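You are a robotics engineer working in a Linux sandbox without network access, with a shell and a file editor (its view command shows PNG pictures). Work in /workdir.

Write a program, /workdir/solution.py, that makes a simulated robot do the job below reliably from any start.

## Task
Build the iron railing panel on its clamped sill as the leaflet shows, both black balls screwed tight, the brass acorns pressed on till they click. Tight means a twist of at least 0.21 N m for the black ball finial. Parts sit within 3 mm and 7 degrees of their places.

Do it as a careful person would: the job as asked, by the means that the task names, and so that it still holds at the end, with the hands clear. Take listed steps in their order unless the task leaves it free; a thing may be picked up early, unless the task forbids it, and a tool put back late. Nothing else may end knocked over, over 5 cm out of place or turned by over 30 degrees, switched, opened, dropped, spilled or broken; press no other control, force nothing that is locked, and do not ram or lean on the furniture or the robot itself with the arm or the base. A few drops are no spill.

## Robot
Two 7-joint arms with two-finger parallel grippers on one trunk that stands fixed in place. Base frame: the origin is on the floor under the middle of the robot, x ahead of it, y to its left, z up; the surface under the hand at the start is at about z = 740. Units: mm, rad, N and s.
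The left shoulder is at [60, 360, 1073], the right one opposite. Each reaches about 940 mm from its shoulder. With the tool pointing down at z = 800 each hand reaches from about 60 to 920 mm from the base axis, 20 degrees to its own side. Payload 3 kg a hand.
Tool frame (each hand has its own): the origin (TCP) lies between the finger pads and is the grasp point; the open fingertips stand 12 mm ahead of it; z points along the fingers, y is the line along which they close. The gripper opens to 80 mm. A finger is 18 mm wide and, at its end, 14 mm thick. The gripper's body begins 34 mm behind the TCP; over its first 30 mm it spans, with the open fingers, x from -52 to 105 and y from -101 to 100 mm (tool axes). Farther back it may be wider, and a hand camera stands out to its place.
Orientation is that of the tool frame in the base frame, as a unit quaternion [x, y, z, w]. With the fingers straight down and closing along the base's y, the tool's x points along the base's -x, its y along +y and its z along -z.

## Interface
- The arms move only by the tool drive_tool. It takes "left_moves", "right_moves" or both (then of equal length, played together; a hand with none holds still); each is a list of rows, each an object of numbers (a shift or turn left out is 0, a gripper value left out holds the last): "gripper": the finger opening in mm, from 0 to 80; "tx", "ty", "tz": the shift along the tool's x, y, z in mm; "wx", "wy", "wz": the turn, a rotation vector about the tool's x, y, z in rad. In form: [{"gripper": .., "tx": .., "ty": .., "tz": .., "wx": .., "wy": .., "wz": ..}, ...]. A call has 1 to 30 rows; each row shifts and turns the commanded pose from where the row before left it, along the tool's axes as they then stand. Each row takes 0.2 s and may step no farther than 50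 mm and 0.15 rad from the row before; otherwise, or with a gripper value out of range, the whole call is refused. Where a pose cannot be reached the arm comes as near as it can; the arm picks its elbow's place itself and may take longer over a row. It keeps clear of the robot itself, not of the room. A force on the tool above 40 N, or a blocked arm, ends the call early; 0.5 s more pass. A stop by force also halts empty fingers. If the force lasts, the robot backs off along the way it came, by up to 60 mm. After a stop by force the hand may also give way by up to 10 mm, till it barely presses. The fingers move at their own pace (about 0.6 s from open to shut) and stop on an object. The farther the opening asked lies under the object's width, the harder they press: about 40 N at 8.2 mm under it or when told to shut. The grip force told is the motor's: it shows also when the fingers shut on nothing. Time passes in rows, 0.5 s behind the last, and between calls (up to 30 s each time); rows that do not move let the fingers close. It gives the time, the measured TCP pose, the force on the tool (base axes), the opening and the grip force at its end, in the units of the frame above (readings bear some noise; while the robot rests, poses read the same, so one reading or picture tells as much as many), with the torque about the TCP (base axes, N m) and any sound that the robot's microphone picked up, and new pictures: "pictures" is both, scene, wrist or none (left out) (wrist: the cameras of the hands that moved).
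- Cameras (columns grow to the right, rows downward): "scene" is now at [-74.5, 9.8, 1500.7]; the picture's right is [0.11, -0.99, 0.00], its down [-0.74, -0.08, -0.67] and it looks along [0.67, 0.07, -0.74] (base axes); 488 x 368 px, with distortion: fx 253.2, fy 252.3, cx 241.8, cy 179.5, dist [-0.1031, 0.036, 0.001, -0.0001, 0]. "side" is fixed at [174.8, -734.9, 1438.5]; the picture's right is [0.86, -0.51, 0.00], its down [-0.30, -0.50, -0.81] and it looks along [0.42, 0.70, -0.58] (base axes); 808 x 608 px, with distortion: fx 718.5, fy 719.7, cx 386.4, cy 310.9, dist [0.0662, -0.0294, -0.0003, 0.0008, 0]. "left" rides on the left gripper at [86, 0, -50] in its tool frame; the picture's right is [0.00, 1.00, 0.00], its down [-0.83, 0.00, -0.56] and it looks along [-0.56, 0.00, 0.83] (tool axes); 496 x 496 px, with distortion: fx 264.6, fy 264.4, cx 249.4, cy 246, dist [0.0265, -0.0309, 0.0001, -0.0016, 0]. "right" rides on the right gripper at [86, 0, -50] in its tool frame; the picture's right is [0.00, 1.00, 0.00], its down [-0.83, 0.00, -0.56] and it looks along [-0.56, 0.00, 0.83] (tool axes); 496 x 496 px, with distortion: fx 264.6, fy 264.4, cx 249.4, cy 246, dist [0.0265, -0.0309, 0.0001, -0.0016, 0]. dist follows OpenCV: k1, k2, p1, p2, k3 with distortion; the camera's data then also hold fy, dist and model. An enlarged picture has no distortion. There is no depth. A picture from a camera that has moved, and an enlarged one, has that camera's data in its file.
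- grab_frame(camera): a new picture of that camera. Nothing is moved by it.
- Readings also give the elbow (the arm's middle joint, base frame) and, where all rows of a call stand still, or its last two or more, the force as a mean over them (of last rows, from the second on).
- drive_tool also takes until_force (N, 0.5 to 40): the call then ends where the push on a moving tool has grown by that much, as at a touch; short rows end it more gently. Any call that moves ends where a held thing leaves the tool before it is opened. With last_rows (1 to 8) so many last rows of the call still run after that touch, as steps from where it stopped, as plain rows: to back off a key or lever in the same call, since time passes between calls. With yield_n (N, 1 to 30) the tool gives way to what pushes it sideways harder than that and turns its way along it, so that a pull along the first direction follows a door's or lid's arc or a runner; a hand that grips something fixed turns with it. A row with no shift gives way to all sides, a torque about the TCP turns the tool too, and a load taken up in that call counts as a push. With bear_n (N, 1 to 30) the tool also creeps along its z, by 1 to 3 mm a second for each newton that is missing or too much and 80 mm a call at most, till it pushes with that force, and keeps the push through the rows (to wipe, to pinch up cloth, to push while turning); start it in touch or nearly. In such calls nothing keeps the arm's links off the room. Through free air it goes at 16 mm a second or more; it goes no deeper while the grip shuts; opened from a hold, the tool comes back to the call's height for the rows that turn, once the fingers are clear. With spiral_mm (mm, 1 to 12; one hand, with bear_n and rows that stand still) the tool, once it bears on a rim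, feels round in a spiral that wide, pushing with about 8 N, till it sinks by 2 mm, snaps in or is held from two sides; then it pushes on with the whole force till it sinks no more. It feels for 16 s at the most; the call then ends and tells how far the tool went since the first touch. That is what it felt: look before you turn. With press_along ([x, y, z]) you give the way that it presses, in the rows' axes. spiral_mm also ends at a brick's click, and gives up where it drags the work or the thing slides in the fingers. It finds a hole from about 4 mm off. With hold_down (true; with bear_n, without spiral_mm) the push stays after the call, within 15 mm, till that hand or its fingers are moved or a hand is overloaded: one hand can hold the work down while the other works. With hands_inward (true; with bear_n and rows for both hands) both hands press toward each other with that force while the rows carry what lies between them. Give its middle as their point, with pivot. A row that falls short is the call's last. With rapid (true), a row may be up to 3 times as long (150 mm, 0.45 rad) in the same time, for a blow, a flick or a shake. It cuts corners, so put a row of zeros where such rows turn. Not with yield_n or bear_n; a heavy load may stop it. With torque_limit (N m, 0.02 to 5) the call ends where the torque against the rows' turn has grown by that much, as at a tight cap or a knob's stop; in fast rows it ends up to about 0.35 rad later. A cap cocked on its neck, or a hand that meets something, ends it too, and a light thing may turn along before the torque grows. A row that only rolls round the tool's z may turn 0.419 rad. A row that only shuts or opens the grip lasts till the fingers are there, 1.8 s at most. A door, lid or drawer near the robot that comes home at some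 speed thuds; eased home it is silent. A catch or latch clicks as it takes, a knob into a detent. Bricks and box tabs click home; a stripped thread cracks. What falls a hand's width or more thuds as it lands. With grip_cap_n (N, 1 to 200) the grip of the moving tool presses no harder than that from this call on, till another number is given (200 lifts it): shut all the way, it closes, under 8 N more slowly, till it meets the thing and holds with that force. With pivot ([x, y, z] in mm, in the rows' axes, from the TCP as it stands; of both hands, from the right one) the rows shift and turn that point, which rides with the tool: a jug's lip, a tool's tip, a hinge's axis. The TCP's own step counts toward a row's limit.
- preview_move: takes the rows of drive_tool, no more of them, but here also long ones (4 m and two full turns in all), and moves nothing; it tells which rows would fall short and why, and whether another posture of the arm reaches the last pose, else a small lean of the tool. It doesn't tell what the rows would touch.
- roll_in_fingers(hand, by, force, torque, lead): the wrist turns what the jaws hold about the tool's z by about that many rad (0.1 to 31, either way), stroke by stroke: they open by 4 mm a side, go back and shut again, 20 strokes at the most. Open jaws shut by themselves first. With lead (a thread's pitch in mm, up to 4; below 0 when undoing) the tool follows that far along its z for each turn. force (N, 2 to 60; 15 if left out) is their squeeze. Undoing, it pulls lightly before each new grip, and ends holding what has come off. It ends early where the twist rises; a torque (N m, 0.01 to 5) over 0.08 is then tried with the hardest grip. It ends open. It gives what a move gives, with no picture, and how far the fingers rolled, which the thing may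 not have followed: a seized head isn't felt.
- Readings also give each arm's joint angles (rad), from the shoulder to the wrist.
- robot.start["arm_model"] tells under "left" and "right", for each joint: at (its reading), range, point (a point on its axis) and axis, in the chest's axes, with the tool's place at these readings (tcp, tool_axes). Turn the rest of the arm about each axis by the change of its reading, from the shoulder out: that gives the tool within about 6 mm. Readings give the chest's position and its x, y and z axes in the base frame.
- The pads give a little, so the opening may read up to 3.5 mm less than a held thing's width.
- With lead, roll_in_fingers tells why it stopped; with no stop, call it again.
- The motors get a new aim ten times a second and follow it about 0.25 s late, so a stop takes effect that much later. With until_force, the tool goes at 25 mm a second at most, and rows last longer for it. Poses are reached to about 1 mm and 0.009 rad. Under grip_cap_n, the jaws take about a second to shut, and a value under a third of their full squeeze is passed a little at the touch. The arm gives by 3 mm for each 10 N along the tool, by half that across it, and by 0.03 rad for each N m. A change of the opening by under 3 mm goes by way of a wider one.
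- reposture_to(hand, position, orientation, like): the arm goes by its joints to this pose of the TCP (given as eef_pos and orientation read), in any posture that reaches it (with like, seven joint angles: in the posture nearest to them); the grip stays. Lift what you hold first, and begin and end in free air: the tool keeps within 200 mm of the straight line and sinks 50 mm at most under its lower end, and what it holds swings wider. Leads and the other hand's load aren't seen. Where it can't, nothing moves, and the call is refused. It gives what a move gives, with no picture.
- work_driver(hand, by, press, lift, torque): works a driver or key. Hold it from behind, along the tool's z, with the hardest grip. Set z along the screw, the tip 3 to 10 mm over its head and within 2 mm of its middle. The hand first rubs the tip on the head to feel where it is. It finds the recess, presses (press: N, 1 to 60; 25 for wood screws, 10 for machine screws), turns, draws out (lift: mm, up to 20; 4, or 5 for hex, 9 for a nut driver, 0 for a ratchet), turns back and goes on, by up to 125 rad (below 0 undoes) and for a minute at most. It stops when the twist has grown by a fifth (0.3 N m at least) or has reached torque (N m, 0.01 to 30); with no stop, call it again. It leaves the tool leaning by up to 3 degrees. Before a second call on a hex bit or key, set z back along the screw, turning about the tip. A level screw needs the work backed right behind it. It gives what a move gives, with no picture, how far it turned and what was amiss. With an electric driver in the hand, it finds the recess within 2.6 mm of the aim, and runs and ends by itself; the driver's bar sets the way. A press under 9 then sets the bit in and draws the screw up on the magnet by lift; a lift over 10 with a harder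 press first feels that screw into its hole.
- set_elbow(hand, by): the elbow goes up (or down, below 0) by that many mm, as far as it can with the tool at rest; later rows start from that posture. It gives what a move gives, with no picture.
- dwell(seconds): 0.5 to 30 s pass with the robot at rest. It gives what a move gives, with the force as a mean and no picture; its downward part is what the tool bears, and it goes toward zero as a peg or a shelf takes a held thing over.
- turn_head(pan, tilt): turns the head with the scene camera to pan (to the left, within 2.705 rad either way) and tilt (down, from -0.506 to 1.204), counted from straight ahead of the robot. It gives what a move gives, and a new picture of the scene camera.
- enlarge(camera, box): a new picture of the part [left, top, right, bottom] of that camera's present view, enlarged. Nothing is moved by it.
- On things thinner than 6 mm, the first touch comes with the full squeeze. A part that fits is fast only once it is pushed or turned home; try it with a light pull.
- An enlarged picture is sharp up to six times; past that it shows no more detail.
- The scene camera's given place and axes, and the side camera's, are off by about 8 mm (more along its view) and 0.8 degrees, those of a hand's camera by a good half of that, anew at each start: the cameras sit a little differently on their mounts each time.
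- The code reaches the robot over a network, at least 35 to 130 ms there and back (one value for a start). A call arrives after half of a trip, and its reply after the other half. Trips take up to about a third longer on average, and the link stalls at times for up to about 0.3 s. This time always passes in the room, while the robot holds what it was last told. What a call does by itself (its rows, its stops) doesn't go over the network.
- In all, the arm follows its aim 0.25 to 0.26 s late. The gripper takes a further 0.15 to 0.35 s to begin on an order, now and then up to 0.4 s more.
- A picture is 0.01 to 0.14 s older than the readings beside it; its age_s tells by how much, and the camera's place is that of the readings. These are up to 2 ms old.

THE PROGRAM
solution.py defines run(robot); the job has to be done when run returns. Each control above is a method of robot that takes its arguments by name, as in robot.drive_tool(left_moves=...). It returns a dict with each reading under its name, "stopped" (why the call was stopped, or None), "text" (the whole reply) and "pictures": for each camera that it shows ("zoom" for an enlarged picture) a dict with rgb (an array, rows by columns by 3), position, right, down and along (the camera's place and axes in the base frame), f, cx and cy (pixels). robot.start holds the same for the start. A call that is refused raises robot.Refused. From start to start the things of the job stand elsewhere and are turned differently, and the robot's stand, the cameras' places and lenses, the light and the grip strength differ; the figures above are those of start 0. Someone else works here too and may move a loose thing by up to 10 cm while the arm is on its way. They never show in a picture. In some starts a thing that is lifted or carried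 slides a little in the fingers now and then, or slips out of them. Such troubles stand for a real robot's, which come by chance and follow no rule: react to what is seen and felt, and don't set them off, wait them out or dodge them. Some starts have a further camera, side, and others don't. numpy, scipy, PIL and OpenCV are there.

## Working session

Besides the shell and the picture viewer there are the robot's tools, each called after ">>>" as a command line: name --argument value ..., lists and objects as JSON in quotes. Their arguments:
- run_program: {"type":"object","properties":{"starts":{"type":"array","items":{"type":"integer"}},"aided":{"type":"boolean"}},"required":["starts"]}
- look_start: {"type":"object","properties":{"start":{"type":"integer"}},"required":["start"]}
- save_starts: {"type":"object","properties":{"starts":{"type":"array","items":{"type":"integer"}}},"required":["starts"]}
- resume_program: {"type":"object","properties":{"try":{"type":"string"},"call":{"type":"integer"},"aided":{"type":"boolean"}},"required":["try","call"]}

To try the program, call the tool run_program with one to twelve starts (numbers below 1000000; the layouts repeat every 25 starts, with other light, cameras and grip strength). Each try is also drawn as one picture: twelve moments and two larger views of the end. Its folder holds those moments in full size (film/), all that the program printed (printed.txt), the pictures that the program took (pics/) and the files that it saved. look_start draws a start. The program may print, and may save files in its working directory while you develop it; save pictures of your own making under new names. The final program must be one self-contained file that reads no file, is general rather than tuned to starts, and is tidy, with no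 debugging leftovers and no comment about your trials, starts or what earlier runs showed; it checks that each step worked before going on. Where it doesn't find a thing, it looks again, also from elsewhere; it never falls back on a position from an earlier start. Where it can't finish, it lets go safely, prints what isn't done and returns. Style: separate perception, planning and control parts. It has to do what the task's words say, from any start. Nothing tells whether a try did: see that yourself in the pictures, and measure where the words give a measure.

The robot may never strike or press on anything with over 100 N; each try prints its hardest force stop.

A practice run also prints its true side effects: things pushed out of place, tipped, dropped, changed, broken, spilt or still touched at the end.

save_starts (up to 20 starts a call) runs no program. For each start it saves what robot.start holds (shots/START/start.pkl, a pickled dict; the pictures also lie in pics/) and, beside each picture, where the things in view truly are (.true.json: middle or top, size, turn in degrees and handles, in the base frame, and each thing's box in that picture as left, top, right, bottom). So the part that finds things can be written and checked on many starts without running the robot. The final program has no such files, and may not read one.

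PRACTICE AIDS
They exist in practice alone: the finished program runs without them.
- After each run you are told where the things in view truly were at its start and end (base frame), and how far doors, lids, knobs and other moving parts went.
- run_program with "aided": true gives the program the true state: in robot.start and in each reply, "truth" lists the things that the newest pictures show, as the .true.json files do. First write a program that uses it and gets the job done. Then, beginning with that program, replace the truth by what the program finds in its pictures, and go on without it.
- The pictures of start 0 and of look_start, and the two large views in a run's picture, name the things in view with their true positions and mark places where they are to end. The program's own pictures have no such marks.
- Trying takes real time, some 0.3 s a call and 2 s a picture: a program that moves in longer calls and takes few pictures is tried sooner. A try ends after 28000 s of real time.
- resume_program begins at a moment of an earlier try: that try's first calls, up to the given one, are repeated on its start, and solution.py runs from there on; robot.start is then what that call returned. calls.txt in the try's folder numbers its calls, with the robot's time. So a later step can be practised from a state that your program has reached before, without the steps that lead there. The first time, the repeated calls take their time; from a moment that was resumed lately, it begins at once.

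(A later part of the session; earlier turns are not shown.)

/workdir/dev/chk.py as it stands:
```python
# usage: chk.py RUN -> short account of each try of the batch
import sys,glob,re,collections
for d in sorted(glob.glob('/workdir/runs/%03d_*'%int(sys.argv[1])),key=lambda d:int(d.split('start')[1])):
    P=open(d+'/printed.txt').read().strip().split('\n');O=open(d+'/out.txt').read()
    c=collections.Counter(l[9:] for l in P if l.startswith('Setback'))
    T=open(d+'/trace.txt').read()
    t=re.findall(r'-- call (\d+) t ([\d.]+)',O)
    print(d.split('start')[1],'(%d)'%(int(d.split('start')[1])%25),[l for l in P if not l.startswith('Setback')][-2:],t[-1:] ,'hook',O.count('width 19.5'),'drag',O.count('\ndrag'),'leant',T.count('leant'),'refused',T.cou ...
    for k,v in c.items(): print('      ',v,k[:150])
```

>>> run_program --starts '[51,52,59,60,63,71,64,65,66,67,69,70]'

```text
start 51: the program ran to its end; ended at 1920 s after 919 calls; force stops 0; side effects: none; picture: runs/026_start51/film.png
truly, at the start (base frame, mm): twisted bar middle [605.0, 365.0, 835.0], turned -90.0 degrees; twisted bar middle [605.0, 305.0, 835.0], turned -90.0 degrees; twisted bar middle [605.0, 245.0, 835.0], turned -90.0 degrees; plain end post middle [505.0, 335.0, 834.0], turned -90.0 degrees; plain end post middle [505.0, 275.0, 834.0], turned -90.0 degrees; heart scroll middle [753.0, -276.0, 748.0], turned 120.0 degrees; heart scroll middle [520.0, -63.0, 753.0], turned -149.0 degrees; heart scroll middle [521.0, -180.0, 753.0], turned -24.0 degrees; heart scroll middle [632.0, -60.0, 750.0], turned -119.0 degrees; punched top rail middle [400.0, -69.0, 756.0], turned -97.0 degrees; black ball finial middle [482.0, 76.0, 759.0], turned 63.0 degrees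; black ball finial middle [664.0, 307.0, 759.0], turned 161.0 degrees; brass acorn finial middle [474.0, -392.0, 761.0], turned 159.0 degrees; brass acorn finial middle [470.0, -284.0, 761.0], turned -86.0 degrees; brass acorn finial middle [384.0, -363.0, 761.0], turned 114.0 degrees; leaflet middle [817.0, 37.0, 873.0], turned -86.0 degrees
truly, at the end (base frame, mm): twisted bar middle [565.0, 45.0, 836.0], turned -90.0 degrees; twisted bar middle [565.0, -30.0, 836.0], turned -90.0 degrees; twisted bar middle [565.0, -105.0, 836.0], turned -90.0 degrees; plain end post middle [565.0, 119.0, 835.0], turned -90.0 degrees; plain end post middle [565.0, -180.0, 835.0], turned -91.0 degrees; heart scroll middle [565.0, 8.0, 793.0], turned 90.0 degrees; heart scroll middle [565.0, 82.0, 793.0], turned 90.0 degrees; heart scroll middle [565.0, -68.0, 793.0], turned 90.0 degrees; heart scroll middle [565.0, -143.0, 793.0], turned 90.0 degrees; punched top rail middle [565.0, -31.0, 908.0], turned -90.0 degrees; black ball finial middle [565.0, -180.0, 931.0], turned 91.0 degrees; black ball finial middle [565.0, 119.0, 931.0], turned 143.0 degrees; brass acorn finial middle [565.0, -30.0, 934.0], turned 2.0 degrees; brass acorn finial middle [565.0, -105.0, 934.0], turned 117.0 degrees; brass acorn finial middle [565.0, 45.0, 934.0], turned 114.0 degrees
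Setback: the scroll cannot be put in as it is held.
The panel is built.

start 52: the program ran to its end; ended at 1123 s after 679 calls; force stops 0; side effects: none; picture: runs/026_start52/film.png
truly, at the start (base frame, mm): twisted bar middle [555.0, 365.0, 835.0], turned -90.0 degrees; twisted bar middle [555.0, 305.0, 835.0], turned -90.0 degrees; twisted bar middle [555.0, 245.0, 835.0], turned -90.0 degrees; plain end post middle [455.0, 335.0, 834.0], turned -90.0 degrees; plain end post middle [455.0, 275.0, 834.0], turned -90.0 degrees; heart scroll middle [471.0, -42.0, 753.0], turned -150.0 degrees; heart scroll middle [320.0, -437.0, 748.0], turned 14.0 degrees; heart scroll middle [406.0, -374.0, 748.0], turned -2.0 degrees; heart scroll middle [658.0, -86.0, 748.0], turned -3.0 degrees; punched top rail middle [355.0, -27.0, 756.0], turned -94.0 degrees; black ball finial middle [575.0, 125.0, 759.0], turned -102.0 degrees; black ball finial middle [672.0, 244.0, 759.0], turned -176.0 degrees; brass acorn finial middle [477.0, -250.0, 761.0], turned 172.0 degrees; brass acorn finial middle [605.0, -234.0, 761.0], turned 132.0 degrees; brass acorn finial middle [777.0, -278.0, 761.0], turned 38.0 degrees
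truly, at the end (base frame, mm): twisted bar middle [515.0, 45.0, 836.0], turned -90.0 degrees; twisted bar middle [515.0, -105.0, 836.0], turned -90.0 degrees; twisted bar middle [515.0, -30.0, 836.0], turned -90.0 degrees; plain end post middle [572.0, 35.0, 748.0], turned -179.0 degrees; plain end post middle [514.0, 121.0, 838.0], turned -179.0 degrees; heart scroll middle [515.0, 82.0, 793.0], turned -90.0 degrees; heart scroll middle [515.0, -68.0, 793.0], turned -90.0 degrees; heart scroll middle [515.0, -143.0, 793.0], turned -90.0 degrees; heart scroll middle [515.0, 7.0, 793.0], turned -90.0 degrees; punched top rail middle [355.0, -27.0, 756.0], turned -94.0 degrees; black ball finial middle [750.0, 294.0, 759.0], turned -113.0 degrees; black ball finial middle [672.0, 244.0, 759.0], turned -176.0 degrees; brass acorn finial middle [477.0, -250.0, 761.0], turned 172.0 degrees; brass acorn finial middle [605.0, -234.0, 761.0], turned 132.0 degrees; brass acorn finial middle [777.0, -278.0, 761.0], turned 38.0 degrees
Setback: the scroll has slipped in the right hand.
Setback: the scroll has slipped in the right hand.
Setback: the post has slipped in the left hand.
Setback: the post has slipped in the left hand.
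Setback: zero-size array to reduction operation maximum which has no identity.
Setback: zero-size array to reduction operation maximum which has no identity.
Setback: zero-size array to reduction operation maximum which has no identity.
Setback: zero-size array to reduction operation maximum which has no identity.
Setback: zero-size array to reduction operation maximum which has no identity.
Setback: zero-size array to reduction operation maximum which has no identity.
Setback: zero-size array to reduction operation maximum which has no identity.
Setback: zero-size array to reduction operation maximum which has no identity.
Setback: zero-size array to reduction operation maximum which has no identity.
Not done: 1 x post, 1 x rail, 2 x ball, 3 x acorn not fitted.

start 59: the program ran to its end; ended at 1236 s after 697 calls; force stops 0; side effects: none; picture: runs/026_start59/film.png
truly, at the start (base frame, mm): twisted bar middle [505.0, 365.0, 835.0], turned -90.0 degrees; twisted bar middle [505.0, 305.0, 835.0], turned -90.0 degrees; twisted bar middle [505.0, 245.0, 835.0], turned -90.0 degrees; plain end post middle [405.0, 335.0, 834.0], turned -90.0 degrees; plain end post middle [405.0, 275.0, 834.0], turned -90.0 degrees; heart scroll middle [513.0, -23.0, 752.0], turned 19.0 degrees; heart scroll middle [265.0, -238.0, 748.0], turned 92.0 degrees; heart scroll middle [471.0, -281.0, 765.0], turned 11.0 degrees; heart scroll middle [430.0, -199.0, 756.0], turned -12.0 degrees; punched top rail middle [322.0, 82.0, 756.0], turned -86.0 degrees; black ball finial middle [585.0, 168.0, 759.0], turned 10.0 degrees; black ball finial middle [677.0, 289.0, 759.0], turned -177.0 degrees; brass acorn finial middle [289.0, -457.0, 761.0], turned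 -174.0 degrees; brass acorn finial middle [340.0, -342.0, 761.0], turned 132.0 degrees; brass acorn finial middle [725.0, -296.0, 761.0], turned 115.0 degrees; leaflet middle [773.0, 8.0, 873.0], turned -89.0 degrees
truly, at the end (base frame, mm): twisted bar middle [465.0, 45.0, 836.0], turned -90.0 degrees; twisted bar middle [465.0, -30.0, 836.0], turned -90.0 degrees; twisted bar middle [465.0, -105.0, 836.0], turned -90.0 degrees; plain end post middle [465.0, -180.0, 835.0], turned -90.0 degrees; plain end post middle [465.0, 120.0, 835.0], turned -90.0 degrees; heart scroll middle [465.0, 7.0, 793.0], turned -90.0 degrees; heart scroll middle [465.0, -68.0, 793.0], turned 90.0 degrees; heart scroll middle [465.0, -142.0, 793.0], turned -90.0 degrees; heart scroll middle [465.0, 82.0, 793.0], turned -90.0 degrees; punched top rail middle [369.0, 87.0, 744.0], turned -85.0 degrees; black ball finial middle [585.0, 168.0, 759.0], turned 10.0 degrees; black ball finial middle [677.0, 289.0, 759.0], turned -177.0 degrees; brass acorn finial middle [289.0, -457.0, 761.0], turned -174.0 degrees; brass acorn finial middle [340.0, -342.0, 761.0], turned 132.0 degrees; brass acorn finial middle [725.0, -296.0, 761.0], turned 115.0 degrees
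Setback: the rail has slipped in the right hand.
Setback: the rail has slipped in the left hand.
Setback: the rail has slipped in the right hand.
Setback: no rail can be taken hold of.
Setback: no rail can be taken hold of.
Setback: no rail can be taken hold of.
Setback: no rail can be taken hold of.
Setback: no rail can be taken hold of.
Setback: no rail can be taken hold of.
Setback: no rail can be taken hold of.
Setback: no rail can be taken hold of.
Not done: 1 x rail, 2 x ball, 3 x acorn not fitted.

start 60: the program ran to its end; ended at 1793 s after 880 calls; force stops 1, the hardest at 40 N; side effects: none; picture: runs/026_start60/film.png
truly, at the start (base frame, mm): twisted bar middle [555.0, 415.0, 835.0], turned -90.0 degrees; twisted bar middle [555.0, 355.0, 835.0], turned -90.0 degrees; twisted bar middle [555.0, 295.0, 835.0], turned -90.0 degrees; plain end post middle [455.0, 385.0, 834.0], turned -90.0 degrees; plain end post middle [455.0, 325.0, 834.0], turned -90.0 degrees; heart scroll middle [576.0, -109.0, 750.0], turned -127.0 degrees; heart scroll middle [422.0, -281.0, 748.0], turned -12.0 degrees; heart scroll middle [332.0, 35.0, 748.0], turned -5.0 degrees; heart scroll middle [313.0, -283.0, 748.0], turned -51.0 degrees; punched top rail middle [412.0, 50.0, 753.0], turned -93.0 degrees; black ball finial middle [468.0, 124.0, 759.0], turned 55.0 degrees; black ball finial middle [662.0, 73.0, 759.0], turned -97.0 degrees; brass acorn finial middle [666.0, -167.0, 761.0], turned 153.0 degrees; brass acorn finial middle [470.0, -486.0, 761.0], turned -135.0 degrees; brass acorn finial middle [311.0, -110.0, 761.0], turned -89.0 degrees; leaflet middle [822.0, -48.0, 873.0], turned -85.0 degrees
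truly, at the end (base frame, mm): twisted bar middle [515.0, 20.0, 836.0], turned -90.0 degrees; twisted bar middle [515.0, 94.0, 836.0], turned -90.0 degrees; twisted bar middle [515.0, -55.0, 836.0], turned -91.0 degrees; plain end post middle [515.0, -130.0, 835.0], turned -90.0 degrees; plain end post middle [515.0, 170.0, 835.0], turned -90.0 degrees; heart scroll middle [515.0, 58.0, 793.0], turned 90.0 degrees; heart scroll middle [515.0, -93.0, 793.0], turned -90.0 degrees; heart scroll middle [515.0, 132.0, 793.0], turned -90.0 degrees; heart scroll middle [515.0, -18.0, 793.0], turned -90.0 degrees; punched top rail middle [514.0, 20.0, 908.0], turned -90.0 degrees; black ball finial middle [515.0, 170.0, 931.0], turned 49.0 degrees; black ball finial middle [515.0, -130.0, 931.0], turned -132.0 degrees; brass acorn finial middle [515.0, -55.0, 934.0], turned 153.0 degrees; brass acorn finial middle [515.0, 94.0, 934.0], turned 67.0 degrees; brass acorn finial middle [515.0, 20.0, 934.0], turned -111.0 degrees
Setback: the rail has slipped in the left hand.
The panel is built.

start 63: the program ran to its end; ended at 1808 s after 903 calls; force stops 0; side effects: none; picture: runs/026_start63/film.png
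truly, at the start (base frame, mm): twisted bar middle [605.0, 315.0, 835.0], turned -90.0 degrees; twisted bar middle [605.0, 255.0, 835.0], turned -90.0 degrees; twisted bar middle [605.0, 195.0, 835.0], turned -90.0 degrees; plain end post middle [505.0, 285.0, 834.0], turned -90.0 degrees; plain end post middle [505.0, 225.0, 834.0], turned -90.0 degrees; heart scroll middle [393.0, -437.0, 748.0], turned -27.0 degrees; heart scroll middle [508.0, -200.0, 750.0], turned 6.0 degrees; heart scroll middle [490.0, -142.0, 754.0], turned 140.0 degrees; heart scroll middle [616.0, -176.0, 750.0], turned 178.0 degrees; punched top rail middle [432.0, -82.0, 756.0], turned -85.0 degrees; black ball finial middle [439.0, 226.0, 759.0], turned 100.0 degrees; black ball finial middle [393.0, 278.0, 759.0], turned 6.0 degrees; brass acorn finial middle [390.0, -333.0, 761.0], turned -152.0 degrees; brass acorn finial middle [694.0, -319.0, 761.0], turned -134.0 degrees; brass acorn finial middle [569.0, -557.0, 761.0], turned 20.0 degrees; leaflet middle [775.0, -37.0, 873.0], turned -94.0 degrees
truly, at the end (base frame, mm): twisted bar middle [565.0, -80.0, 836.0], turned -90.0 degrees; twisted bar middle [565.0, -5.0, 836.0], turned -90.0 degrees; twisted bar middle [565.0, -156.0, 836.0], turned -90.0 degrees; plain end post middle [566.0, -230.0, 835.0], turned -90.0 degrees; plain end post middle [566.0, 69.0, 835.0], turned -91.0 degrees; heart scroll middle [565.0, -43.0, 793.0], turned 90.0 degrees; heart scroll middle [565.0, -117.0, 793.0], turned 90.0 degrees; heart scroll middle [565.0, -192.0, 793.0], turned -90.0 degrees; heart scroll middle [565.0, 33.0, 793.0], turned 90.0 degrees; punched top rail middle [566.0, -80.0, 908.0], turned -90.0 degrees; black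 ball finial middle [566.0, -230.0, 931.0], turned 48.0 degrees; black ball finial middle [566.0, 69.0, 931.0], turned 2.0 degrees; brass acorn finial middle [565.0, -80.0, 934.0], turned -175.0 degrees; brass acorn finial middle [565.0, -156.0, 934.0], turned -157.0 degrees; brass acorn finial middle [566.0, -5.0, 934.0], turned -137.0 degrees
The panel is built.

start 71: the program ran to its end; ended at 1744 s after 892 calls; force stops 0; side effects: none; picture: runs/026_start71/film.png
truly, at the start (base frame, mm): twisted bar middle [555.0, 465.0, 835.0], turned -90.0 degrees; twisted bar middle [555.0, 405.0, 835.0], turned -90.0 degrees; twisted bar middle [555.0, 345.0, 835.0], turned -90.0 degrees; plain end post middle [455.0, 435.0, 834.0], turned -90.0 degrees; plain end post middle [455.0, 375.0, 834.0], turned -90.0 degrees; heart scroll middle [570.0, 81.0, 750.0], turned 176.0 degrees; heart scroll middle [371.0, -228.0, 748.0], turned -23.0 degrees; heart scroll middle [555.0, -89.0, 755.0], turned 23.0 degrees; heart scroll middle [455.0, -26.0, 750.0], turned 4.0 degrees; punched top rail middle [386.0, 39.0, 756.0], turned -88.0 degrees; black ball finial middle [333.0, 296.0, 759.0], turned -125.0 degrees; black ball finial middle [432.0, 563.0, 759.0], turned 147.0 degrees; brass acorn finial middle [385.0, -398.0, 761.0], turned -123.0 degrees; brass acorn finial middle [337.0, -86.0, 761.0], turned 83.0 degrees; brass acorn finial middle [454.0, -168.0, 761.0], turned 163.0 degrees; leaflet middle [783.0, -23.0, 873.0], turned -103.0 degrees
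truly, at the end (base frame, mm): twisted bar middle [515.0, 145.0, 836.0], turned -90.0 degrees; twisted bar middle [515.0, 70.0, 836.0], turned -90.0 degrees; twisted bar middle [515.0, -5.0, 836.0], turned -90.0 degrees; plain end post middle [515.0, -80.0, 835.0], turned -90.0 degrees; plain end post middle [515.0, 220.0, 835.0], turned -91.0 degrees; heart scroll middle [515.0, 32.0, 793.0], turned -90.0 degrees; heart scroll middle [515.0, 182.0, 793.0], turned -90.0 degrees; heart scroll middle [515.0, -42.0, 793.0], turned 90.0 degrees; heart scroll middle [515.0, 108.0, 793.0], turned -90.0 degrees; punched top rail middle [515.0, 70.0, 908.0], turned -90.0 degrees; black ball finial middle [515.0, -80.0, 931.0], turned -41.0 degrees; black ball finial middle [515.0, 220.0, 931.0], turned 136.0 degrees; brass acorn finial middle [515.0, 144.0, 934.0], turned -123.0 degrees; brass acorn finial middle [515.0, 70.0, 934.0], turned 105.0 degrees; brass acorn finial middle [515.0, -5.0, 934.0], turned -175.0 degrees
The panel is built.

start 64: the program ran to its end; ended at 1826 s after 906 calls; force stops 0; side effects: none; picture: runs/026_start64/film.png
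truly, at the start (base frame, mm): twisted bar middle [655.0, 415.0, 835.0], turned -90.0 degrees; twisted bar middle [655.0, 355.0, 835.0], turned -90.0 degrees; twisted bar middle [655.0, 295.0, 835.0], turned -90.0 degrees; plain end post middle [555.0, 385.0, 834.0], turned -90.0 degrees; plain end post middle [555.0, 325.0, 834.0], turned -90.0 degrees; heart scroll middle [741.0, 35.0, 748.0], turned -64.0 degrees; heart scroll middle [676.0, -150.0, 748.0], turned 176.0 degrees; heart scroll middle [520.0, -258.0, 748.0], turned 173.0 degrees; heart scroll middle [568.0, -96.0, 752.0], turned -163.0 degrees; punched top rail middle [446.0, 53.0, 752.0], turned -97.0 degrees; black ball finial middle [576.0, 484.0, 759.0], turned 53.0 degrees; black ball finial middle [639.0, 474.0, 759.0], turned 104.0 degrees; brass acorn finial middle [757.0, -247.0, 761.0], turned 111.0 degrees; brass acorn finial middle [533.0, -443.0, 761.0], turned -102.0 degrees; brass acorn finial middle [590.0, -199.0, 761.0], turned -147.0 degrees
truly, at the end (base frame, mm): twisted bar middle [615.0, 95.0, 836.0], turned -90.0 degrees; twisted bar middle [615.0, 20.0, 836.0], turned -90.0 degrees; twisted bar middle [615.0, -55.0, 836.0], turned -90.0 degrees; plain end post middle [615.0, 170.0, 835.0], turned -91.0 degrees; plain end post middle [615.0, -130.0, 835.0], turned -90.0 degrees; heart scroll middle [615.0, -18.0, 793.0], turned 90.0 degrees; heart scroll middle [615.0, 132.0, 793.0], turned 90.0 degrees; heart scroll middle [615.0, -92.0, 793.0], turned 90.0 degrees; heart scroll middle [615.0, 57.0, 793.0], turned 90.0 degrees; punched top rail middle [614.0, 20.0, 908.0], turned -90.0 degrees; black ball finial middle [615.0, 170.0, 931.0], turned 48.0 degrees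; black ball finial middle [615.0, -130.0, 931.0], turned 46.0 degrees; brass acorn finial middle [615.0, 20.0, 934.0], turned 93.0 degrees; brass acorn finial middle [615.0, 95.0, 934.0], turned 100.0 degrees; brass acorn finial middle [615.0, -55.0, 934.0], turned -170.0 degrees
Setback: the scroll has slipped in the right hand.
Setback: the acorn has slipped in the right hand.
The panel is built.

start 65: the program ran to its end; ended at 1715 s after 861 calls; force stops 0; side effects: none; picture: runs/026_start65/film.png
truly, at the start (base frame, mm): twisted bar middle [555.0, 365.0, 835.0], turned -90.0 degrees; twisted bar middle [555.0, 305.0, 835.0], turned -90.0 degrees; twisted bar middle [555.0, 245.0, 835.0], turned -90.0 degrees; plain end post middle [455.0, 335.0, 834.0], turned -90.0 degrees; plain end post middle [455.0, 275.0, 834.0], turned -90.0 degrees; heart scroll middle [671.0, -186.0, 748.0], turned -179.0 degrees; heart scroll middle [433.0, -294.0, 748.0], turned 151.0 degrees; heart scroll middle [618.0, -32.0, 748.0], turned -19.0 degrees; heart scroll middle [499.0, -479.0, 749.0], turned 123.0 degrees; punched top rail middle [392.0, -28.0, 756.0], turned -91.0 degrees; black ball finial middle [353.0, 300.0, 759.0], turned -11.0 degrees; black ball finial middle [368.0, 426.0, 759.0], turned -1.0 degrees; brass acorn finial middle [624.0, -488.0, 761.0], turned -9.0 degrees; brass acorn finial middle [647.0, -300.0, 761.0], turned -64.0 degrees; brass acorn finial middle [340.0, -85.0, 761.0], turned 141.0 degrees; leaflet middle [833.0, 26.0, 873.0], turned -92.0 degrees
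truly, at the end (base frame, mm): twisted bar middle [515.0, -106.0, 836.0], turned -91.0 degrees; twisted bar middle [515.0, 45.0, 836.0], turned -90.0 degrees; twisted bar middle [515.0, -30.0, 836.0], turned -90.0 degrees; plain end post middle [516.0, 119.0, 835.0], turned -90.0 degrees; plain end post middle [515.0, -180.0, 835.0], turned -90.0 degrees; heart scroll middle [515.0, 8.0, 793.0], turned -89.0 degrees; heart scroll middle [515.0, -67.0, 793.0], turned -90.0 degrees; heart scroll middle [515.0, -142.0, 793.0], turned -90.0 degrees; heart scroll middle [515.0, 82.0, 793.0], turned 90.0 degrees; punched top rail middle [515.0, -31.0, 908.0], turned -90.0 degrees; black ball finial middle [515.0, -180.0, 931.0], turned 92.0 degrees; black ball finial middle [516.0, 119.0, 931.0], turned 96.0 degrees; brass acorn finial middle [515.0, 45.0, 934.0], turned -9.0 degrees; brass acorn finial middle [515.0, -30.0, 934.0], turned 139.0 degrees; brass acorn finial middle [515.0, -107.0, 934.0], turned 118.0 degrees
The panel is built.

start 66: the program ran to its end; ended at 1065 s after 487 calls; force stops 0; side effects: none; picture: runs/026_start66/film.png
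truly, at the start (base frame, mm): twisted bar middle [655.0, 415.0, 835.0], turned -90.0 degrees; twisted bar middle [655.0, 355.0, 835.0], turned -90.0 degrees; twisted bar middle [655.0, 295.0, 835.0], turned -90.0 degrees; plain end post middle [555.0, 385.0, 834.0], turned -90.0 degrees; plain end post middle [555.0, 325.0, 834.0], turned -90.0 degrees; heart scroll middle [536.0, -67.0, 753.0], turned 115.0 degrees; heart scroll middle [594.0, -485.0, 748.0], turned -17.0 degrees; heart scroll middle [773.0, -233.0, 748.0], turned 142.0 degrees; heart scroll middle [485.0, -390.0, 748.0], turned -73.0 degrees; punched top rail middle [474.0, 20.0, 756.0], turned -91.0 degrees; black ball finial middle [548.0, 93.0, 759.0], turned -72.0 degrees; black ball finial middle [674.0, 208.0, 759.0], turned 61.0 degrees; brass acorn finial middle [723.0, 89.0, 761.0], turned -132.0 degrees; brass acorn finial middle [526.0, -116.0, 761.0], turned -141.0 degrees; brass acorn finial middle [542.0, -205.0, 761.0], turned -29.0 degrees; leaflet middle [877.0, 64.0, 873.0], turned -91.0 degrees
truly, at the end (base frame, mm): twisted bar middle [655.0, 415.0, 835.0], turned -90.0 degrees; twisted bar middle [655.0, 355.0, 835.0], turned -90.0 degrees; twisted bar middle [655.0, 295.0, 835.0], turned -90.0 degrees; plain end post middle [555.0, 385.0, 834.0], turned -90.0 degrees; plain end post middle [555.0, 325.0, 834.0], turned -90.0 degrees; heart scroll middle [911.0, -496.0, 748.0], turned 12.0 degrees; heart scroll middle [615.0, 58.0, 793.0], turned 90.0 degrees; heart scroll middle [615.0, -17.0, 793.0], turned 90.0 degrees; heart scroll middle [615.0, 133.0, 793.0], turned 90.0 degrees; punched top rail middle [474.0, 20.0, 756.0], turned -91.0 degrees; black ball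 finial middle [450.0, 271.0, 759.0], turned -68.0 degrees; black ball finial middle [851.0, 420.0, 759.0], turned 112.0 degrees; brass acorn finial middle [723.0, 89.0, 761.0], turned -132.0 degrees; brass acorn finial middle [526.0, -116.0, 761.0], turned -141.0 degrees; brass acorn finial middle [542.0, -205.0, 761.0], turned -29.0 degrees
Setback: the scroll is no longer where it was.
Setback: the scroll has slipped in the right hand.
Setback: no scroll can be taken hold of.
Setback: no scroll can be taken hold of.
Setback: no scroll can be taken hold of.
Setback: no scroll can be taken hold of.
Setback: no scroll can be taken hold of.
Setback: no scroll can be taken hold of.
Setback: no scroll can be taken hold of.
Setback: no scroll can be taken hold of.
Setback: no scroll can be taken hold of.
Not done: 1 x scroll, 3 x bar, 2 x post, 1 x rail, 2 x ball, 3 x acorn not fitted.

start 67: the program ran to its end; ended at 1751 s after 881 calls; force stops 0; side effects: none; picture: runs/026_start67/film.png
truly, at the start (base frame, mm): twisted bar middle [505.0, 465.0, 835.0], turned -90.0 degrees; twisted bar middle [505.0, 405.0, 835.0], turned -90.0 degrees; twisted bar middle [505.0, 345.0, 835.0], turned -90.0 degrees; plain end post middle [405.0, 435.0, 834.0], turned -90.0 degrees; plain end post middle [405.0, 375.0, 834.0], turned -90.0 degrees; heart scroll middle [378.0, -14.0, 748.0], turned -170.0 degrees; heart scroll middle [373.0, -277.0, 748.0], turned 37.0 degrees; heart scroll middle [534.0, 131.0, 750.0], turned -54.0 degrees; heart scroll middle [335.0, -401.0, 748.0], turned -150.0 degrees; punched top rail middle [302.0, 62.0, 756.0], turned -88.0 degrees; black ball finial middle [447.0, 588.0, 759.0], turned 71.0 degrees;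 black ball finial middle [618.0, 218.0, 759.0], turned 148.0 degrees; brass acorn finial middle [652.0, -196.0, 761.0], turned -175.0 degrees; brass acorn finial middle [279.0, -193.0, 761.0], turned 102.0 degrees; brass acorn finial middle [386.0, -181.0, 761.0], turned 97.0 degrees; leaflet middle [776.0, 68.0, 873.0], turned -95.0 degrees
truly, at the end (base frame, mm): twisted bar middle [465.0, 145.0, 836.0], turned -90.0 degrees; twisted bar middle [465.0, 70.0, 836.0], turned -90.0 degrees; twisted bar middle [465.0, -5.0, 836.0], turned -90.0 degrees; plain end post middle [465.0, -80.0, 835.0], turned -91.0 degrees; plain end post middle [465.0, 220.0, 835.0], turned -90.0 degrees; heart scroll middle [465.0, -43.0, 793.0], turned -90.0 degrees; heart scroll middle [465.0, 33.0, 793.0], turned -89.0 degrees; heart scroll middle [465.0, 107.0, 793.0], turned -90.0 degrees; heart scroll middle [466.0, 182.0, 793.0], turned -90.0 degrees; punched top rail middle [465.0, 69.0, 908.0], turned -90.0 degrees; black ball finial middle [465.0, 220.0, 931.0], turned 49.0 degrees; black ball finial middle [466.0, -80.0, 931.0], turned 91.0 degrees; brass acorn finial middle [465.0, 145.0, 934.0], turned -175.0 degrees; brass acorn finial middle [465.0, 70.0, 934.0], turned 79.0 degrees; brass acorn finial middle [465.0, -6.0, 934.0], turned 75.0 degrees
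The panel is built.

start 69: the program ran to its end; ended at 148 s after 108 calls; force stops 0; side effects: none; picture: runs/026_start69/film.png
truly, at the start (base frame, mm): twisted bar middle [605.0, 365.0, 835.0], turned -90.0 degrees; twisted bar middle [605.0, 305.0, 835.0], turned -90.0 degrees; twisted bar middle [605.0, 245.0, 835.0], turned -90.0 degrees; plain end post middle [505.0, 335.0, 834.0], turned -90.0 degrees; plain end post middle [505.0, 275.0, 834.0], turned -90.0 degrees; heart scroll middle [427.0, -470.0, 748.0], turned 22.0 degrees; heart scroll middle [765.0, -334.0, 748.0], turned -103.0 degrees; heart scroll middle [431.0, -423.0, 748.0], turned 50.0 degrees; heart scroll middle [730.0, -462.0, 748.0], turned 156.0 degrees; punched top rail middle [479.0, -117.0, 744.0], turned -93.0 degrees; black ball finial middle [631.0, 3.0, 759.0], turned 178.0 degrees; black ball finial middle [644.0, 447.0, 759.0], turned 142.0 degrees; brass acorn finial middle [657.0, -103.0, 761.0], turned -160.0 degrees; brass acorn finial middle [531.0, -502.0, 761.0], turned -103.0 degrees; brass acorn finial middle [695.0, -200.0, 761.0], turned 147.0 degrees; leaflet middle [849.0, -26.0, 873.0], turned -93.0 degrees
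truly, at the end (base frame, mm): twisted bar middle [605.0, 365.0, 835.0], turned -90.0 degrees; twisted bar middle [605.0, 305.0, 835.0], turned -90.0 degrees; twisted bar middle [605.0, 245.0, 835.0], turned -90.0 degrees; plain end post middle [505.0, 335.0, 834.0], turned -90.0 degrees; plain end post middle [505.0, 275.0, 834.0], turned -90.0 degrees; heart scroll middle [427.0, -470.0, 748.0], turned 22.0 degrees; heart scroll middle [765.0, -334.0, 748.0], turned -103.0 degrees; heart scroll middle [431.0, -423.0, 748.0], turned 50.0 degrees; heart scroll middle [730.0, -462.0, 748.0], turned 156.0 degrees; punched top rail middle [479.0, -117.0, 744.0], turned -93.0 degrees; black ball finial middle [631.0, 3.0, 759.0], turned 178.0 degrees; black ball finial middle [644.0, 447.0, 759.0], turned 142.0 degrees; brass acorn finial middle [657.0, -103.0, 761.0], turned -160.0 degrees; brass acorn finial middle [531.0, -502.0, 761.0], turned -103.0 degrees; brass acorn finial middle [695.0, -200.0, 761.0], turned 147.0 degrees
Setback: the left camera does not show the table.
Setback: the left camera does not show the table.
Setback: the left camera does not show the table.
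Not done: the bench could not be measured, so nothing was built.

start 70: the program ran to its end; ended at 1882 s after 936 calls; force stops 0; side effects: none; picture: runs/026_start70/film.png
truly, at the start (base frame, mm): twisted bar middle [605.0, 315.0, 835.0], turned -90.0 degrees; twisted bar middle [605.0, 255.0, 835.0], turned -90.0 degrees; twisted bar middle [605.0, 195.0, 835.0], turned -90.0 degrees; plain end post middle [505.0, 285.0, 834.0], turned -90.0 degrees; plain end post middle [505.0, 225.0, 834.0], turned -90.0 degrees; heart scroll middle [453.0, -419.0, 748.0], turned -87.0 degrees; heart scroll middle [364.0, -203.0, 748.0], turned 171.0 degrees; heart scroll middle [507.0, -197.0, 750.0], turned 34.0 degrees; heart scroll middle [765.0, -410.0, 748.0], turned -80.0 degrees; punched top rail middle [425.0, -80.0, 756.0], turned -90.0 degrees; black ball finial middle [355.0, 60.0, 759.0], turned -106.0 degrees; black ball finial middle [769.0, 281.0, 759.0], turned 48.0 degrees; brass acorn finial middle [632.0, -235.0, 761.0], turned 32.0 degrees; brass acorn finial middle [360.0, -507.0, 761.0], turned -39.0 degrees; brass acorn finial middle [400.0, -327.0, 761.0], turned 22.0 degrees; leaflet middle [855.0, -42.0, 873.0], turned -86.0 degrees
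truly, at the end (base frame, mm): twisted bar middle [565.0, -5.0, 836.0], turned -90.0 degrees; twisted bar middle [565.0, -155.0, 836.0], turned -91.0 degrees; twisted bar middle [565.0, -80.0, 836.0], turned -91.0 degrees; plain end post middle [566.0, -230.0, 835.0], turned -90.0 degrees; plain end post middle [566.0, 70.0, 835.0], turned -91.0 degrees; heart scroll middle [565.0, 32.0, 793.0], turned 90.0 degrees; heart scroll middle [565.0, -42.0, 793.0], turned -90.0 degrees; heart scroll middle [565.0, -117.0, 793.0], turned -90.0 degrees; heart scroll middle [565.0, -193.0, 793.0], turned -90.0 degrees; punched top rail middle [566.0, -80.0, 908.0], turned -90.0 degrees; black ball finial middle [566.0, -230.0, 931.0], turned -133.0 degrees; black ball finial middle [566.0, 70.0, 931.0], turned 2.0 degrees; brass acorn finial middle [565.0, -5.0, 934.0], turned -154.0 degrees; brass acorn finial middle [565.0, -80.0, 934.0], turned -40.0 degrees; brass acorn finial middle [565.0, -155.0, 934.0], turned -1.0 degrees
Setback: the fingers did not close on the rail as they should.
Setback: the left arm was stopped: stopped (left hand): the arm was blocked; the commanded pose is now the measured one.
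The panel is built.
```

```bash
cd /workdir; python3 dev/chk.py 26; cat src/70_setup.py; grep -n -A16 "^def table_colour" src/30_views.py
```

```text
51 (1) ['The panel is built.'] [('919', '1919.6')] hook 1 drag 0 leant 0 refused 0 thud 0 Traceback 0
       1 the scroll cannot be put in as it is held.
52 (2) ['Not done: 1 x post, 1 x rail, 2 x ball, 3 x acorn not fitted.'] [('679', '1122.9')] hook 1 drag 0 leant 0 refused 0 thud 2 Traceback 9
       2 the scroll has slipped in the right hand.
       2 the post has slipped in the left hand.
       9 zero-size array to reduction operation maximum which has no identity.
59 (9) ['Not done: 1 x rail, 2 x ball, 3 x acorn not fitted.'] [('697', '1236.1')] hook 1 drag 1 leant 0 refused 0 thud 0 Traceback 0
       2 the rail has slipped in the right hand.
       1 the rail has slipped in the left hand.
       8 no rail can be taken hold of.
60 (10) ['The panel is built.'] [('880', '1793.2')] hook 0 drag 2 leant 0 refused 0 thud 0 Traceback 0
       1 the rail has slipped in the left hand.
63 (13) ['The panel is built.'] [('903', '1807.9')] hook 3 drag 0 leant 0 refused 0 thud 0 Traceback 0
64 (14) ['The panel is built.'] [('906', '1826.2')] hook 1 drag 0 leant 0 refused 1 thud 1 Traceback 0
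       1 the scroll has slipped in the right hand.
       1 the acorn has slipped in the right hand.
65 (15) ['The panel is built.'] [('861', '1715.3')] hook 0 drag 0 leant 0 refused 1 thud 0 Traceback 0
66 (16) ['Not done: 1 x scroll, 3 x bar, 2 x post, 1 x rail, 2 x ball, 3 x acorn not fitted.'] [('487', '1065.2')] hook 0 drag 1 leant 0 refused 0 thud 0 Traceback 0
       1 the scroll is no longer where it was.
       1 the scroll has slipped in the right hand.
       9 no scroll can be taken hold of.
67 (17) ['The panel is built.'] [('881', '1751.1')] hook 0 drag 0 leant 0 refused 7 thud 0 Traceback 0
69 (19) ['Not done: the bench could not be measured, so nothing was built.'] [] hook 0 drag 0 leant 0 refused 0 thud 0 Traceback 0
       3 the left camera does not show the table.
70 (20) ['The panel is built.'] [('936', '1882.2')] hook 0 drag 0 leant 26 refused 0 thud 0 Traceback 0
       1 the fingers did not close on the rail as they should.
       1 the left arm was stopped: stopped (left hand): the arm was blocked; the commanded pose is now the measured one.
71 (21) ['The panel is built.'] [('892', '1744.1')] hook 1 drag 0 leant 0 refused 0 thud 0 Traceback 0
# ======================================================================
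# The job: finding the bench and the parts
# ======================================================================

class Setup:
    """Finds the bench, sets the hand cameras true on the sill's holes, and takes the overview."""

    def __init__(self, mover, eyes, lookout):
        self.mover, self.eyes, self.lookout, self.arms = mover, eyes, lookout, mover.arms

    def clear_view(self):
        for side, arm in self.arms.items():
            rise = 1070 - arm.tool[2, 3]
            if rise > 0:
                arm.check(arm.glide(shifted(arm.aim, EZ * rise)))
        for side in SIDES:
            self.mover.park(side)

    def find_bench(self):
        centre = np.array([550.0, 0.0, self.eyes.level])
        for pan, tilt in ((None, None), (0.0, 0.85), (0.35, 0.85), (-0.35, 0.85)):
            view = self.eyes.scene(pan, tilt)
            score, sill = find_sill(view, centre, (480, 600), np.arange(-1.56, 1.57, 0.06), 4.0)
            if score > 0.45:
                score, sill = find_sill(view, sill[:3, 3], 260, heading_of(sill) + np.arange(-0.08, 0.09, 0.01), 2.0)
                bench = Bench(sill)
                for shape, spot in ((LEAFLET, (290, 0)), (RACK, (0, 350))):
                    fit = bench.find_fixture(shape, [view], bench.point(*spot), 180, 0.6)
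                    log(shape.name, bench.local(fit.frame[:3, 3]), '%.2f %.2f %.2f' % (heading_of(fit.frame), fit.seen, fit.match))
                    if fit.good(0.4, 0.3):
                        bench.things.append(Thing(shape, fit.frame, "fixed"))
                if len(bench.things) == 3:
                    return bench
        raise Trouble("the sill, the leaflet and the rack were not all found")

    def guard_unseen(self, bench):
        """Keeps the arms over what may lie on the table, and off the roughly known tall things."""
        rack, leaflet = bench.of(RACK, "fixed")[0], bench.of(LEAFLET, "fixed")[0]
        self.mover.unseen = Boxes.joined([Boxes.spanning([(*BENCH_TOP, 0, 70)]).placed(bench.frame),
                                          Boxes.spanning([(-70, 70, -80, 80, 0, 190, 10)]).placed(rack.frame),
                                          leaflet.boxes().grown(25)])

    def shoot_sill(self, side, sill, stations):
        shots = []
        centre = apply(sill, (0, 0, SILL_HEIGHT))
        outward = 1 if side == "right" else -1
        for heading, lean, distance in stations:
            options = [(abs(turn) + 2 * abs(tip) + farther / 60,
                        [self.eyes.viewpoint(centre, distance + farther, outward * (heading + turn), lean + tip)], None)
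                       for turn in (0, -0.3, -0.6) for tip in (0, -0.2, 0.2) for farther in (0, 40, 80)]
            plan = self.mover.planner.choose(side, options, self.mover.surroundings(), keep=2)
            if plan is not None and self.mover.try_go(side, plan):
                shots.append(self.eyes.take(side, centre, 175 if distance < 300 else 250))
        return shots

    def calibrate_hand(self, side, bench):
        views = self.shoot_sill(side, bench.frame, [(0, 0.1, 340)])
        if not views:
            raise Trouble(f"the {side} hand cannot look at the sill")
        score, sill = find_sill(views[0], bench.frame[:3, 3], (110, 290),
                                heading_of(bench.frame) + np.arange(-0.06, 0.061, 0.01), 1.2)
        log('sill', side, score, sill[:3, 3], heading_of(sill))
        if score < 0.45:
            raise Trouble(f"the {side} camera does not show the sill")
        for stations in ([(0, 0.7, 210), (1.3, 0.55, 250), (2.3, 0.3, 220)],
                         [(-0.5, 0.4, 260), (0.7, 0.2, 220), (1.8, 0.6, 280)]):
            views += self.shoot_sill(side, sill, stations)
            result = calibrate([(view, shifted(view.told, -self.eyes.offset(side))) for view in views], sill)
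            log('calibration', side, result and (result[0][:3, 3], turn_vector(result[0][:3, :3]) * 1000, result[1][:3, 3], heading_of(result[1]) * 1000, result[2]))
            if result is not None and result[2] < 0.3:
                self.eyes.mounts[side] = result[0]
                return result[1]
        raise Trouble(f"the {side} camera could not be set true on the sill's holes")

    def place_fixtures(self, bench, views):
        for thing in bench.things[1:]:
            fit = bench.refine(thing, views, 25.0)
            if not fit.good(0.5, 0.02):
                thing.state = "missing"
                fit = max(fit, bench.find_fixture(thing.shape, views, thing.frame[:3, 3], 90, 0.6), key=lambda each: each.match)
                thing.state = "fixed"
            log(thing.shape.name, bench.local(fit.frame[:3, 3]), '%.3f %.2f %.2f' % (heading_of(fit.frame), fit.seen, fit.match))
            if fit.good(0.3, 0.02):
                thing.frame = fit.frame
        for shape, spot in ((BLOCK, (20, -335)), (BATTEN, (-140, -110)), (BATTEN, (-140, 110))):
            fit = bench.find_fixture(shape, views, bench.point(*spot), 50, 0.0)
            log(shape.name, bench.local(fit.frame[:3, 3]), '%.3f %.2f %.2f' % (heading_of(fit.frame), fit.seen, fit.match))
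            if fit.good(0.35):
                bench.things.append(Thing(shape, fit.frame, "fixed"))

    def place_parts(self, bench, views):
        rack = bench.of(RACK, "fixed")[0].frame
        uprights = [Thing(shape, rack @ pose(socket)) for shape, socket in RACK_SOCKETS]
        bench.things += uprights + [Thing(shape, np.eye(4), "missing") for shape in KIT]
        for part in uprights:
            part.frame = bench.refine(part, views, 3.0, 0.02).frame
        self.lookout.take_stock(views)

    def run(self):
        self.clear_view()
        bench = self.mover.bench = self.find_bench()
        self.guard_unseen(bench)
        rough, sills, views = bench.frame, [], []
        for side in ("right", "left"):
            sills.append(self.calibrate_hand(side, bench))
            bench.sill.frame = sills[-1]
            for x, y in sorted(OVERVIEW_SPOTS, key=lambda spot: abs(spot[1])):
                if (y > 0) == (side == "left"):
                    views += self.lookout.overview(bench.point(x, y), [side])
            self.mover.park(side)
        if apart(*sills)[0] > 3:
            raise Trouble("the two hands do not agree on the sill's place")
        bench.sill.frame = between(*sills, 0.5)
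        for thing in bench.things[1:]:
            thing.frame = shifted(thing.frame, bench.frame[:3, 3] - rough[:3, 3])
        self.eyes.level = bench.level
        self.place_fixtures(bench, views)
        self.place_parts(bench, views)
        self.mover.unseen = Boxes.spanning([])
        return bench
```

```bash
cd /workdir/runs; echo == 52; grep -n -A400 "^inspect post" 026_start52/out.txt | grep -v "^[0-9]*-  perch" | cut -c1-180 | head -52; echo == 59;  grep -A200 "^review" 026_start59/out.txt | grep -v "^  perch" | cut -c1-180 | head -40
```

```text
== 52
124:inspect post [92, 93] 1.00 0.87 [-59.62 305.02  94.  ] (0.3564922926189399, 0.0)
125-transfer post [-59.62 305.02  94.  ] -> seat [   0.  -150.    28.8] left width 16 cost 0.90 leans 0.00 0.00
126-still there post 94 0.83 1.00 0.6
127-grip post left short -0.3 gap 15.8 of 16.0 [-0.6 -0.6  0.3] lean 0.00
128-TROUBLE the post has slipped in the left hand 515 
129--- call 515 t 858.2 real 1002 cpu 113
130-set down post [185.19 450.    22.01] short 25.7
131--- call 519 t 867.5 real 1013 cpu 114
132:inspect post [95, 96] 0.98 0.89 [-60.12 365.17  94.  ] (0.2616951659839744, 0.0)
133-transfer post [-60.12 365.17  94.  ] -> seat [   0.  -150.    28.8] left width 16 cost 0.82 leans 0.00 0.00
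134-still there post 97 1.00 1.00 0.4
135-grip post left short -0.4 gap 15.8 of 16.0 [ 0.5 -0.8  0.7] lean 0.00
136-TROUBLE the post has slipped in the left hand 538 
137--- call 538 t 897.5 real 1045 cpu 117
139-  found? post [57.32 64.61  8.96] 0.78 0.99
140--- call 545 t 907.7 real 1058 cpu 119
141:inspect post [100, 101] 1.00 0.92 [56.96 64.96  7.78] (0.8947333415591711, 0.05515555478432539)
142:inspect post [102, 103, 104] 1.00 0.02 [185.08 448.63  88.  ] (1.372987963567257, 0.0028284376836653384)
143-  again 1.00 0.46 [157.95 455.78   9.67]
146-  found? post [120.25 427.02  20.92] 0.78 0.86
147--- call 576 t 955.8 real 1110 cpu 122
148:inspect post [107, 108, 109] 0.84 0.73 [118.91 426.72  23.6 ] (1.4530865485222355, 0.06748493082484107)
149-transfer post [118.91 426.72  23.6 ] -> seat [  0.  150.   28.8] left width 16 cost 4.15 leans 0.76 1.05
150-still there post 110 0.79 0.87 1.1
151-grip post left short 0.5 gap 15.6 of 16.0 [ 0.2 -0.1 -0.3] lean 0.75
152-held post [111, 112] 0.69 0.84 slide [ 1.21 -0.49  0.48] turn [  -5.73 -546.46   24.96]
153-held post [113, 114] 0.63 0.80 slide [ 1.07 -0.    1.01] turn [ 1.45  9.42 -1.02]
154-insert post [  0.  150.   28.8] short 15.5 [-0.2 -0.3 -3.4] lean 0.51
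155-held post [115, 116] 0.57 0.78 slide [2.17 0.11 1.49] turn [  3.06 -10.62  -1.47]
156-held post [117, 118] 0.61 0.75 slide [3.35 0.15 6.27] turn [2.28 1.18 1.6 ]
157-held post [119, 120] 0.69 0.81 slide [-0.41 -0.01  1.67] turn [ 0.15  2.99 -0.13]
158-insert post [  0.  150.   28.8] short 5.0 [-0.1 -0.1 -3.1] lean 0.50
159-held post [121, 122] 0.63 0.75 slide [2.54 0.17 1.53] turn [ 1.94 -7.77 -0.94]
160-held post [123, 124] 0.86 0.89 slide [-0.62 -0.03  2.98] turn [ 0.43  8.89 -0.36]
161-held post [125, 126] 0.72 0.83 slide [ 0.89  0.03 -0.25] turn [ 0.66 -2.23 -0.33]
162-insert post [  0.  150.   28.8] short -0.1 [-0.1  0.3 -3.2] lean 0.50
163-seated? post [127, 128] 0.57 0.92 [-1.22  0.97  1.81] lean 0.001
164--- call 677 t 1115.8 real 1315 cpu 134
165-TROUBLE zero-size array to reduction operation maximum which has no identity 677 Traceback (most recent call last):
166-  File "solution.py", line 2862, in attempt
167-    return step(*arguments)
168-  File "solution.py", line 2806, in advance
169-    if not self.measured(part) or move(part):
170-                                  ~~~~^^^^^^
171-  File "solution.py", line 2732, in move_aside
172-    drag = self.transfers.drag(part)
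173-  File "solution.py", line 1643, in drag
174-    tip = np.r_[spot[:2], part.points[near, 2].max()]
175-                          ~~~~~~~~~~~~~~~~~~~~~~~~^^
177-    return umr_maximum(a, axis, None, out, keepdims, initial, where)
178-ValueError: zero-size array to reduction operation maximum which has no identity
== 59
review [90, 91] [('scroll', '0.50 0.99'), ('scroll', '0.57 0.98'), ('scroll', '0.57 0.98'), ('scroll', '0.48 0.99'), ('bar', '0.74 0.97'), ('bar', '0.71 0.98'), ('bar', '0.71 0.98'
-- call 481 t 840.9 real 1061 cpu 109
-- call 481 t 840.9 real 1061 cpu 109
inspect rail [92, 93, 94] 0.94 0.81 [-143.7   111.66   17.99] (2.1742780337730414, 0.36011513536092093)
transfer rail [-143.7   111.66   17.99] -> seat [  0.    0.  167.8] right width 25 cost 2.54 leans 0.36 0.00
still there rail 95 0.33 0.71 1.2
grip rail right short -0.0 gap 25.8 of 25.0 [ 0.1  0.2 -0.2] lean 0.36
TROUBLE the rail has slipped in the right hand 503 
-- call 503 t 881.6 real 1101 cpu 114
  found? rail [-131.29  114.27   15.23] 0.87 0.97
-- call 512 t 893.3 real 1116 cpu 116
inspect rail [98, 99, 100] 0.94 0.80 [-131.62  114.17   18.1 ] (2.134419418062015, 0.36143519612974606)
transfer rail [-131.62  114.17   18.1 ] -> seat [  0.    0.  167.8] left width 25 cost 3.02 leans 0.36 0.00
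still there rail 101 0.12 0.63 0.4
grip rail left short -0.2 gap 25.8 of 25.0 [0.8 0.5 0.6] lean 0.36
TROUBLE the rail has slipped in the left hand 533 
-- call 533 t 931.1 real 1156 cpu 123
  found? rail [-119.88  115.36   15.25] 0.89 0.95
-- call 542 t 942.2 real 1170 cpu 124
inspect rail [104, 105, 106] 0.95 0.79 [-120.28  115.47   18.17] (2.207523343089374, 0.3468308100631958)
transfer rail [-120.28  115.47   18.17] -> seat [  0.    0.  167.8] right width 25 cost 3.37 leans 0.35 0.00
still there rail 107 0.10 0.67 0.4
grip rail right short 0.2 gap 26.1 of 25.0 [ 0.  -0.6  1.1] lean 0.35
TROUBLE the rail has slipped in the right hand 566 
-- call 566 t 984.0 real 1214 cpu 129
  found? rail [-105.15  118.64    0.22] 0.95 0.60
-- call 575 t 995.7 real 1230 cpu 132
inspect rail [110, 111, 112] 0.89 0.98 [-104.    117.61   11.86] (0.40377433650413563, 0.006965783567361409)
drag rail [-104.    117.61   11.86] [24.83  2.87  0.  ] [ 0.  -0.4  0.8] lean 0.00
  dragged [-0.2 -0.3  2.4] [ 23.3   3.3 -15.1]
-- call 595 t 1050.1 real 1283 cpu 139
inspect rail [113, 114, 115] 0.92 0.99 [-96.32 117.45   4.  ] (17.82296466516729, 0.7547725865900838)
TROUBLE no rail can be taken hold of 610 
-- call 610 t 1073.9 real 1315 cpu 146
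inspect rail [116, 117, 118] 0.94 0.98 [-96.44 117.15   4.  ] (0.32559350208635063, 0.0006608334494113279)
TROUBLE no rail can be taken hold of 621 
-- call 621 t 1093.5 real 1340 cpu 152
inspect rail [119, 120, 121] 0.89 0.99 [-96.39 117.52   4.  ] (0.3761569544109224, 0.0011607624035305693)
TROUBLE no rail can be taken hold of 635 
-- call 635 t 1120.1 real 1368 cpu 156
```

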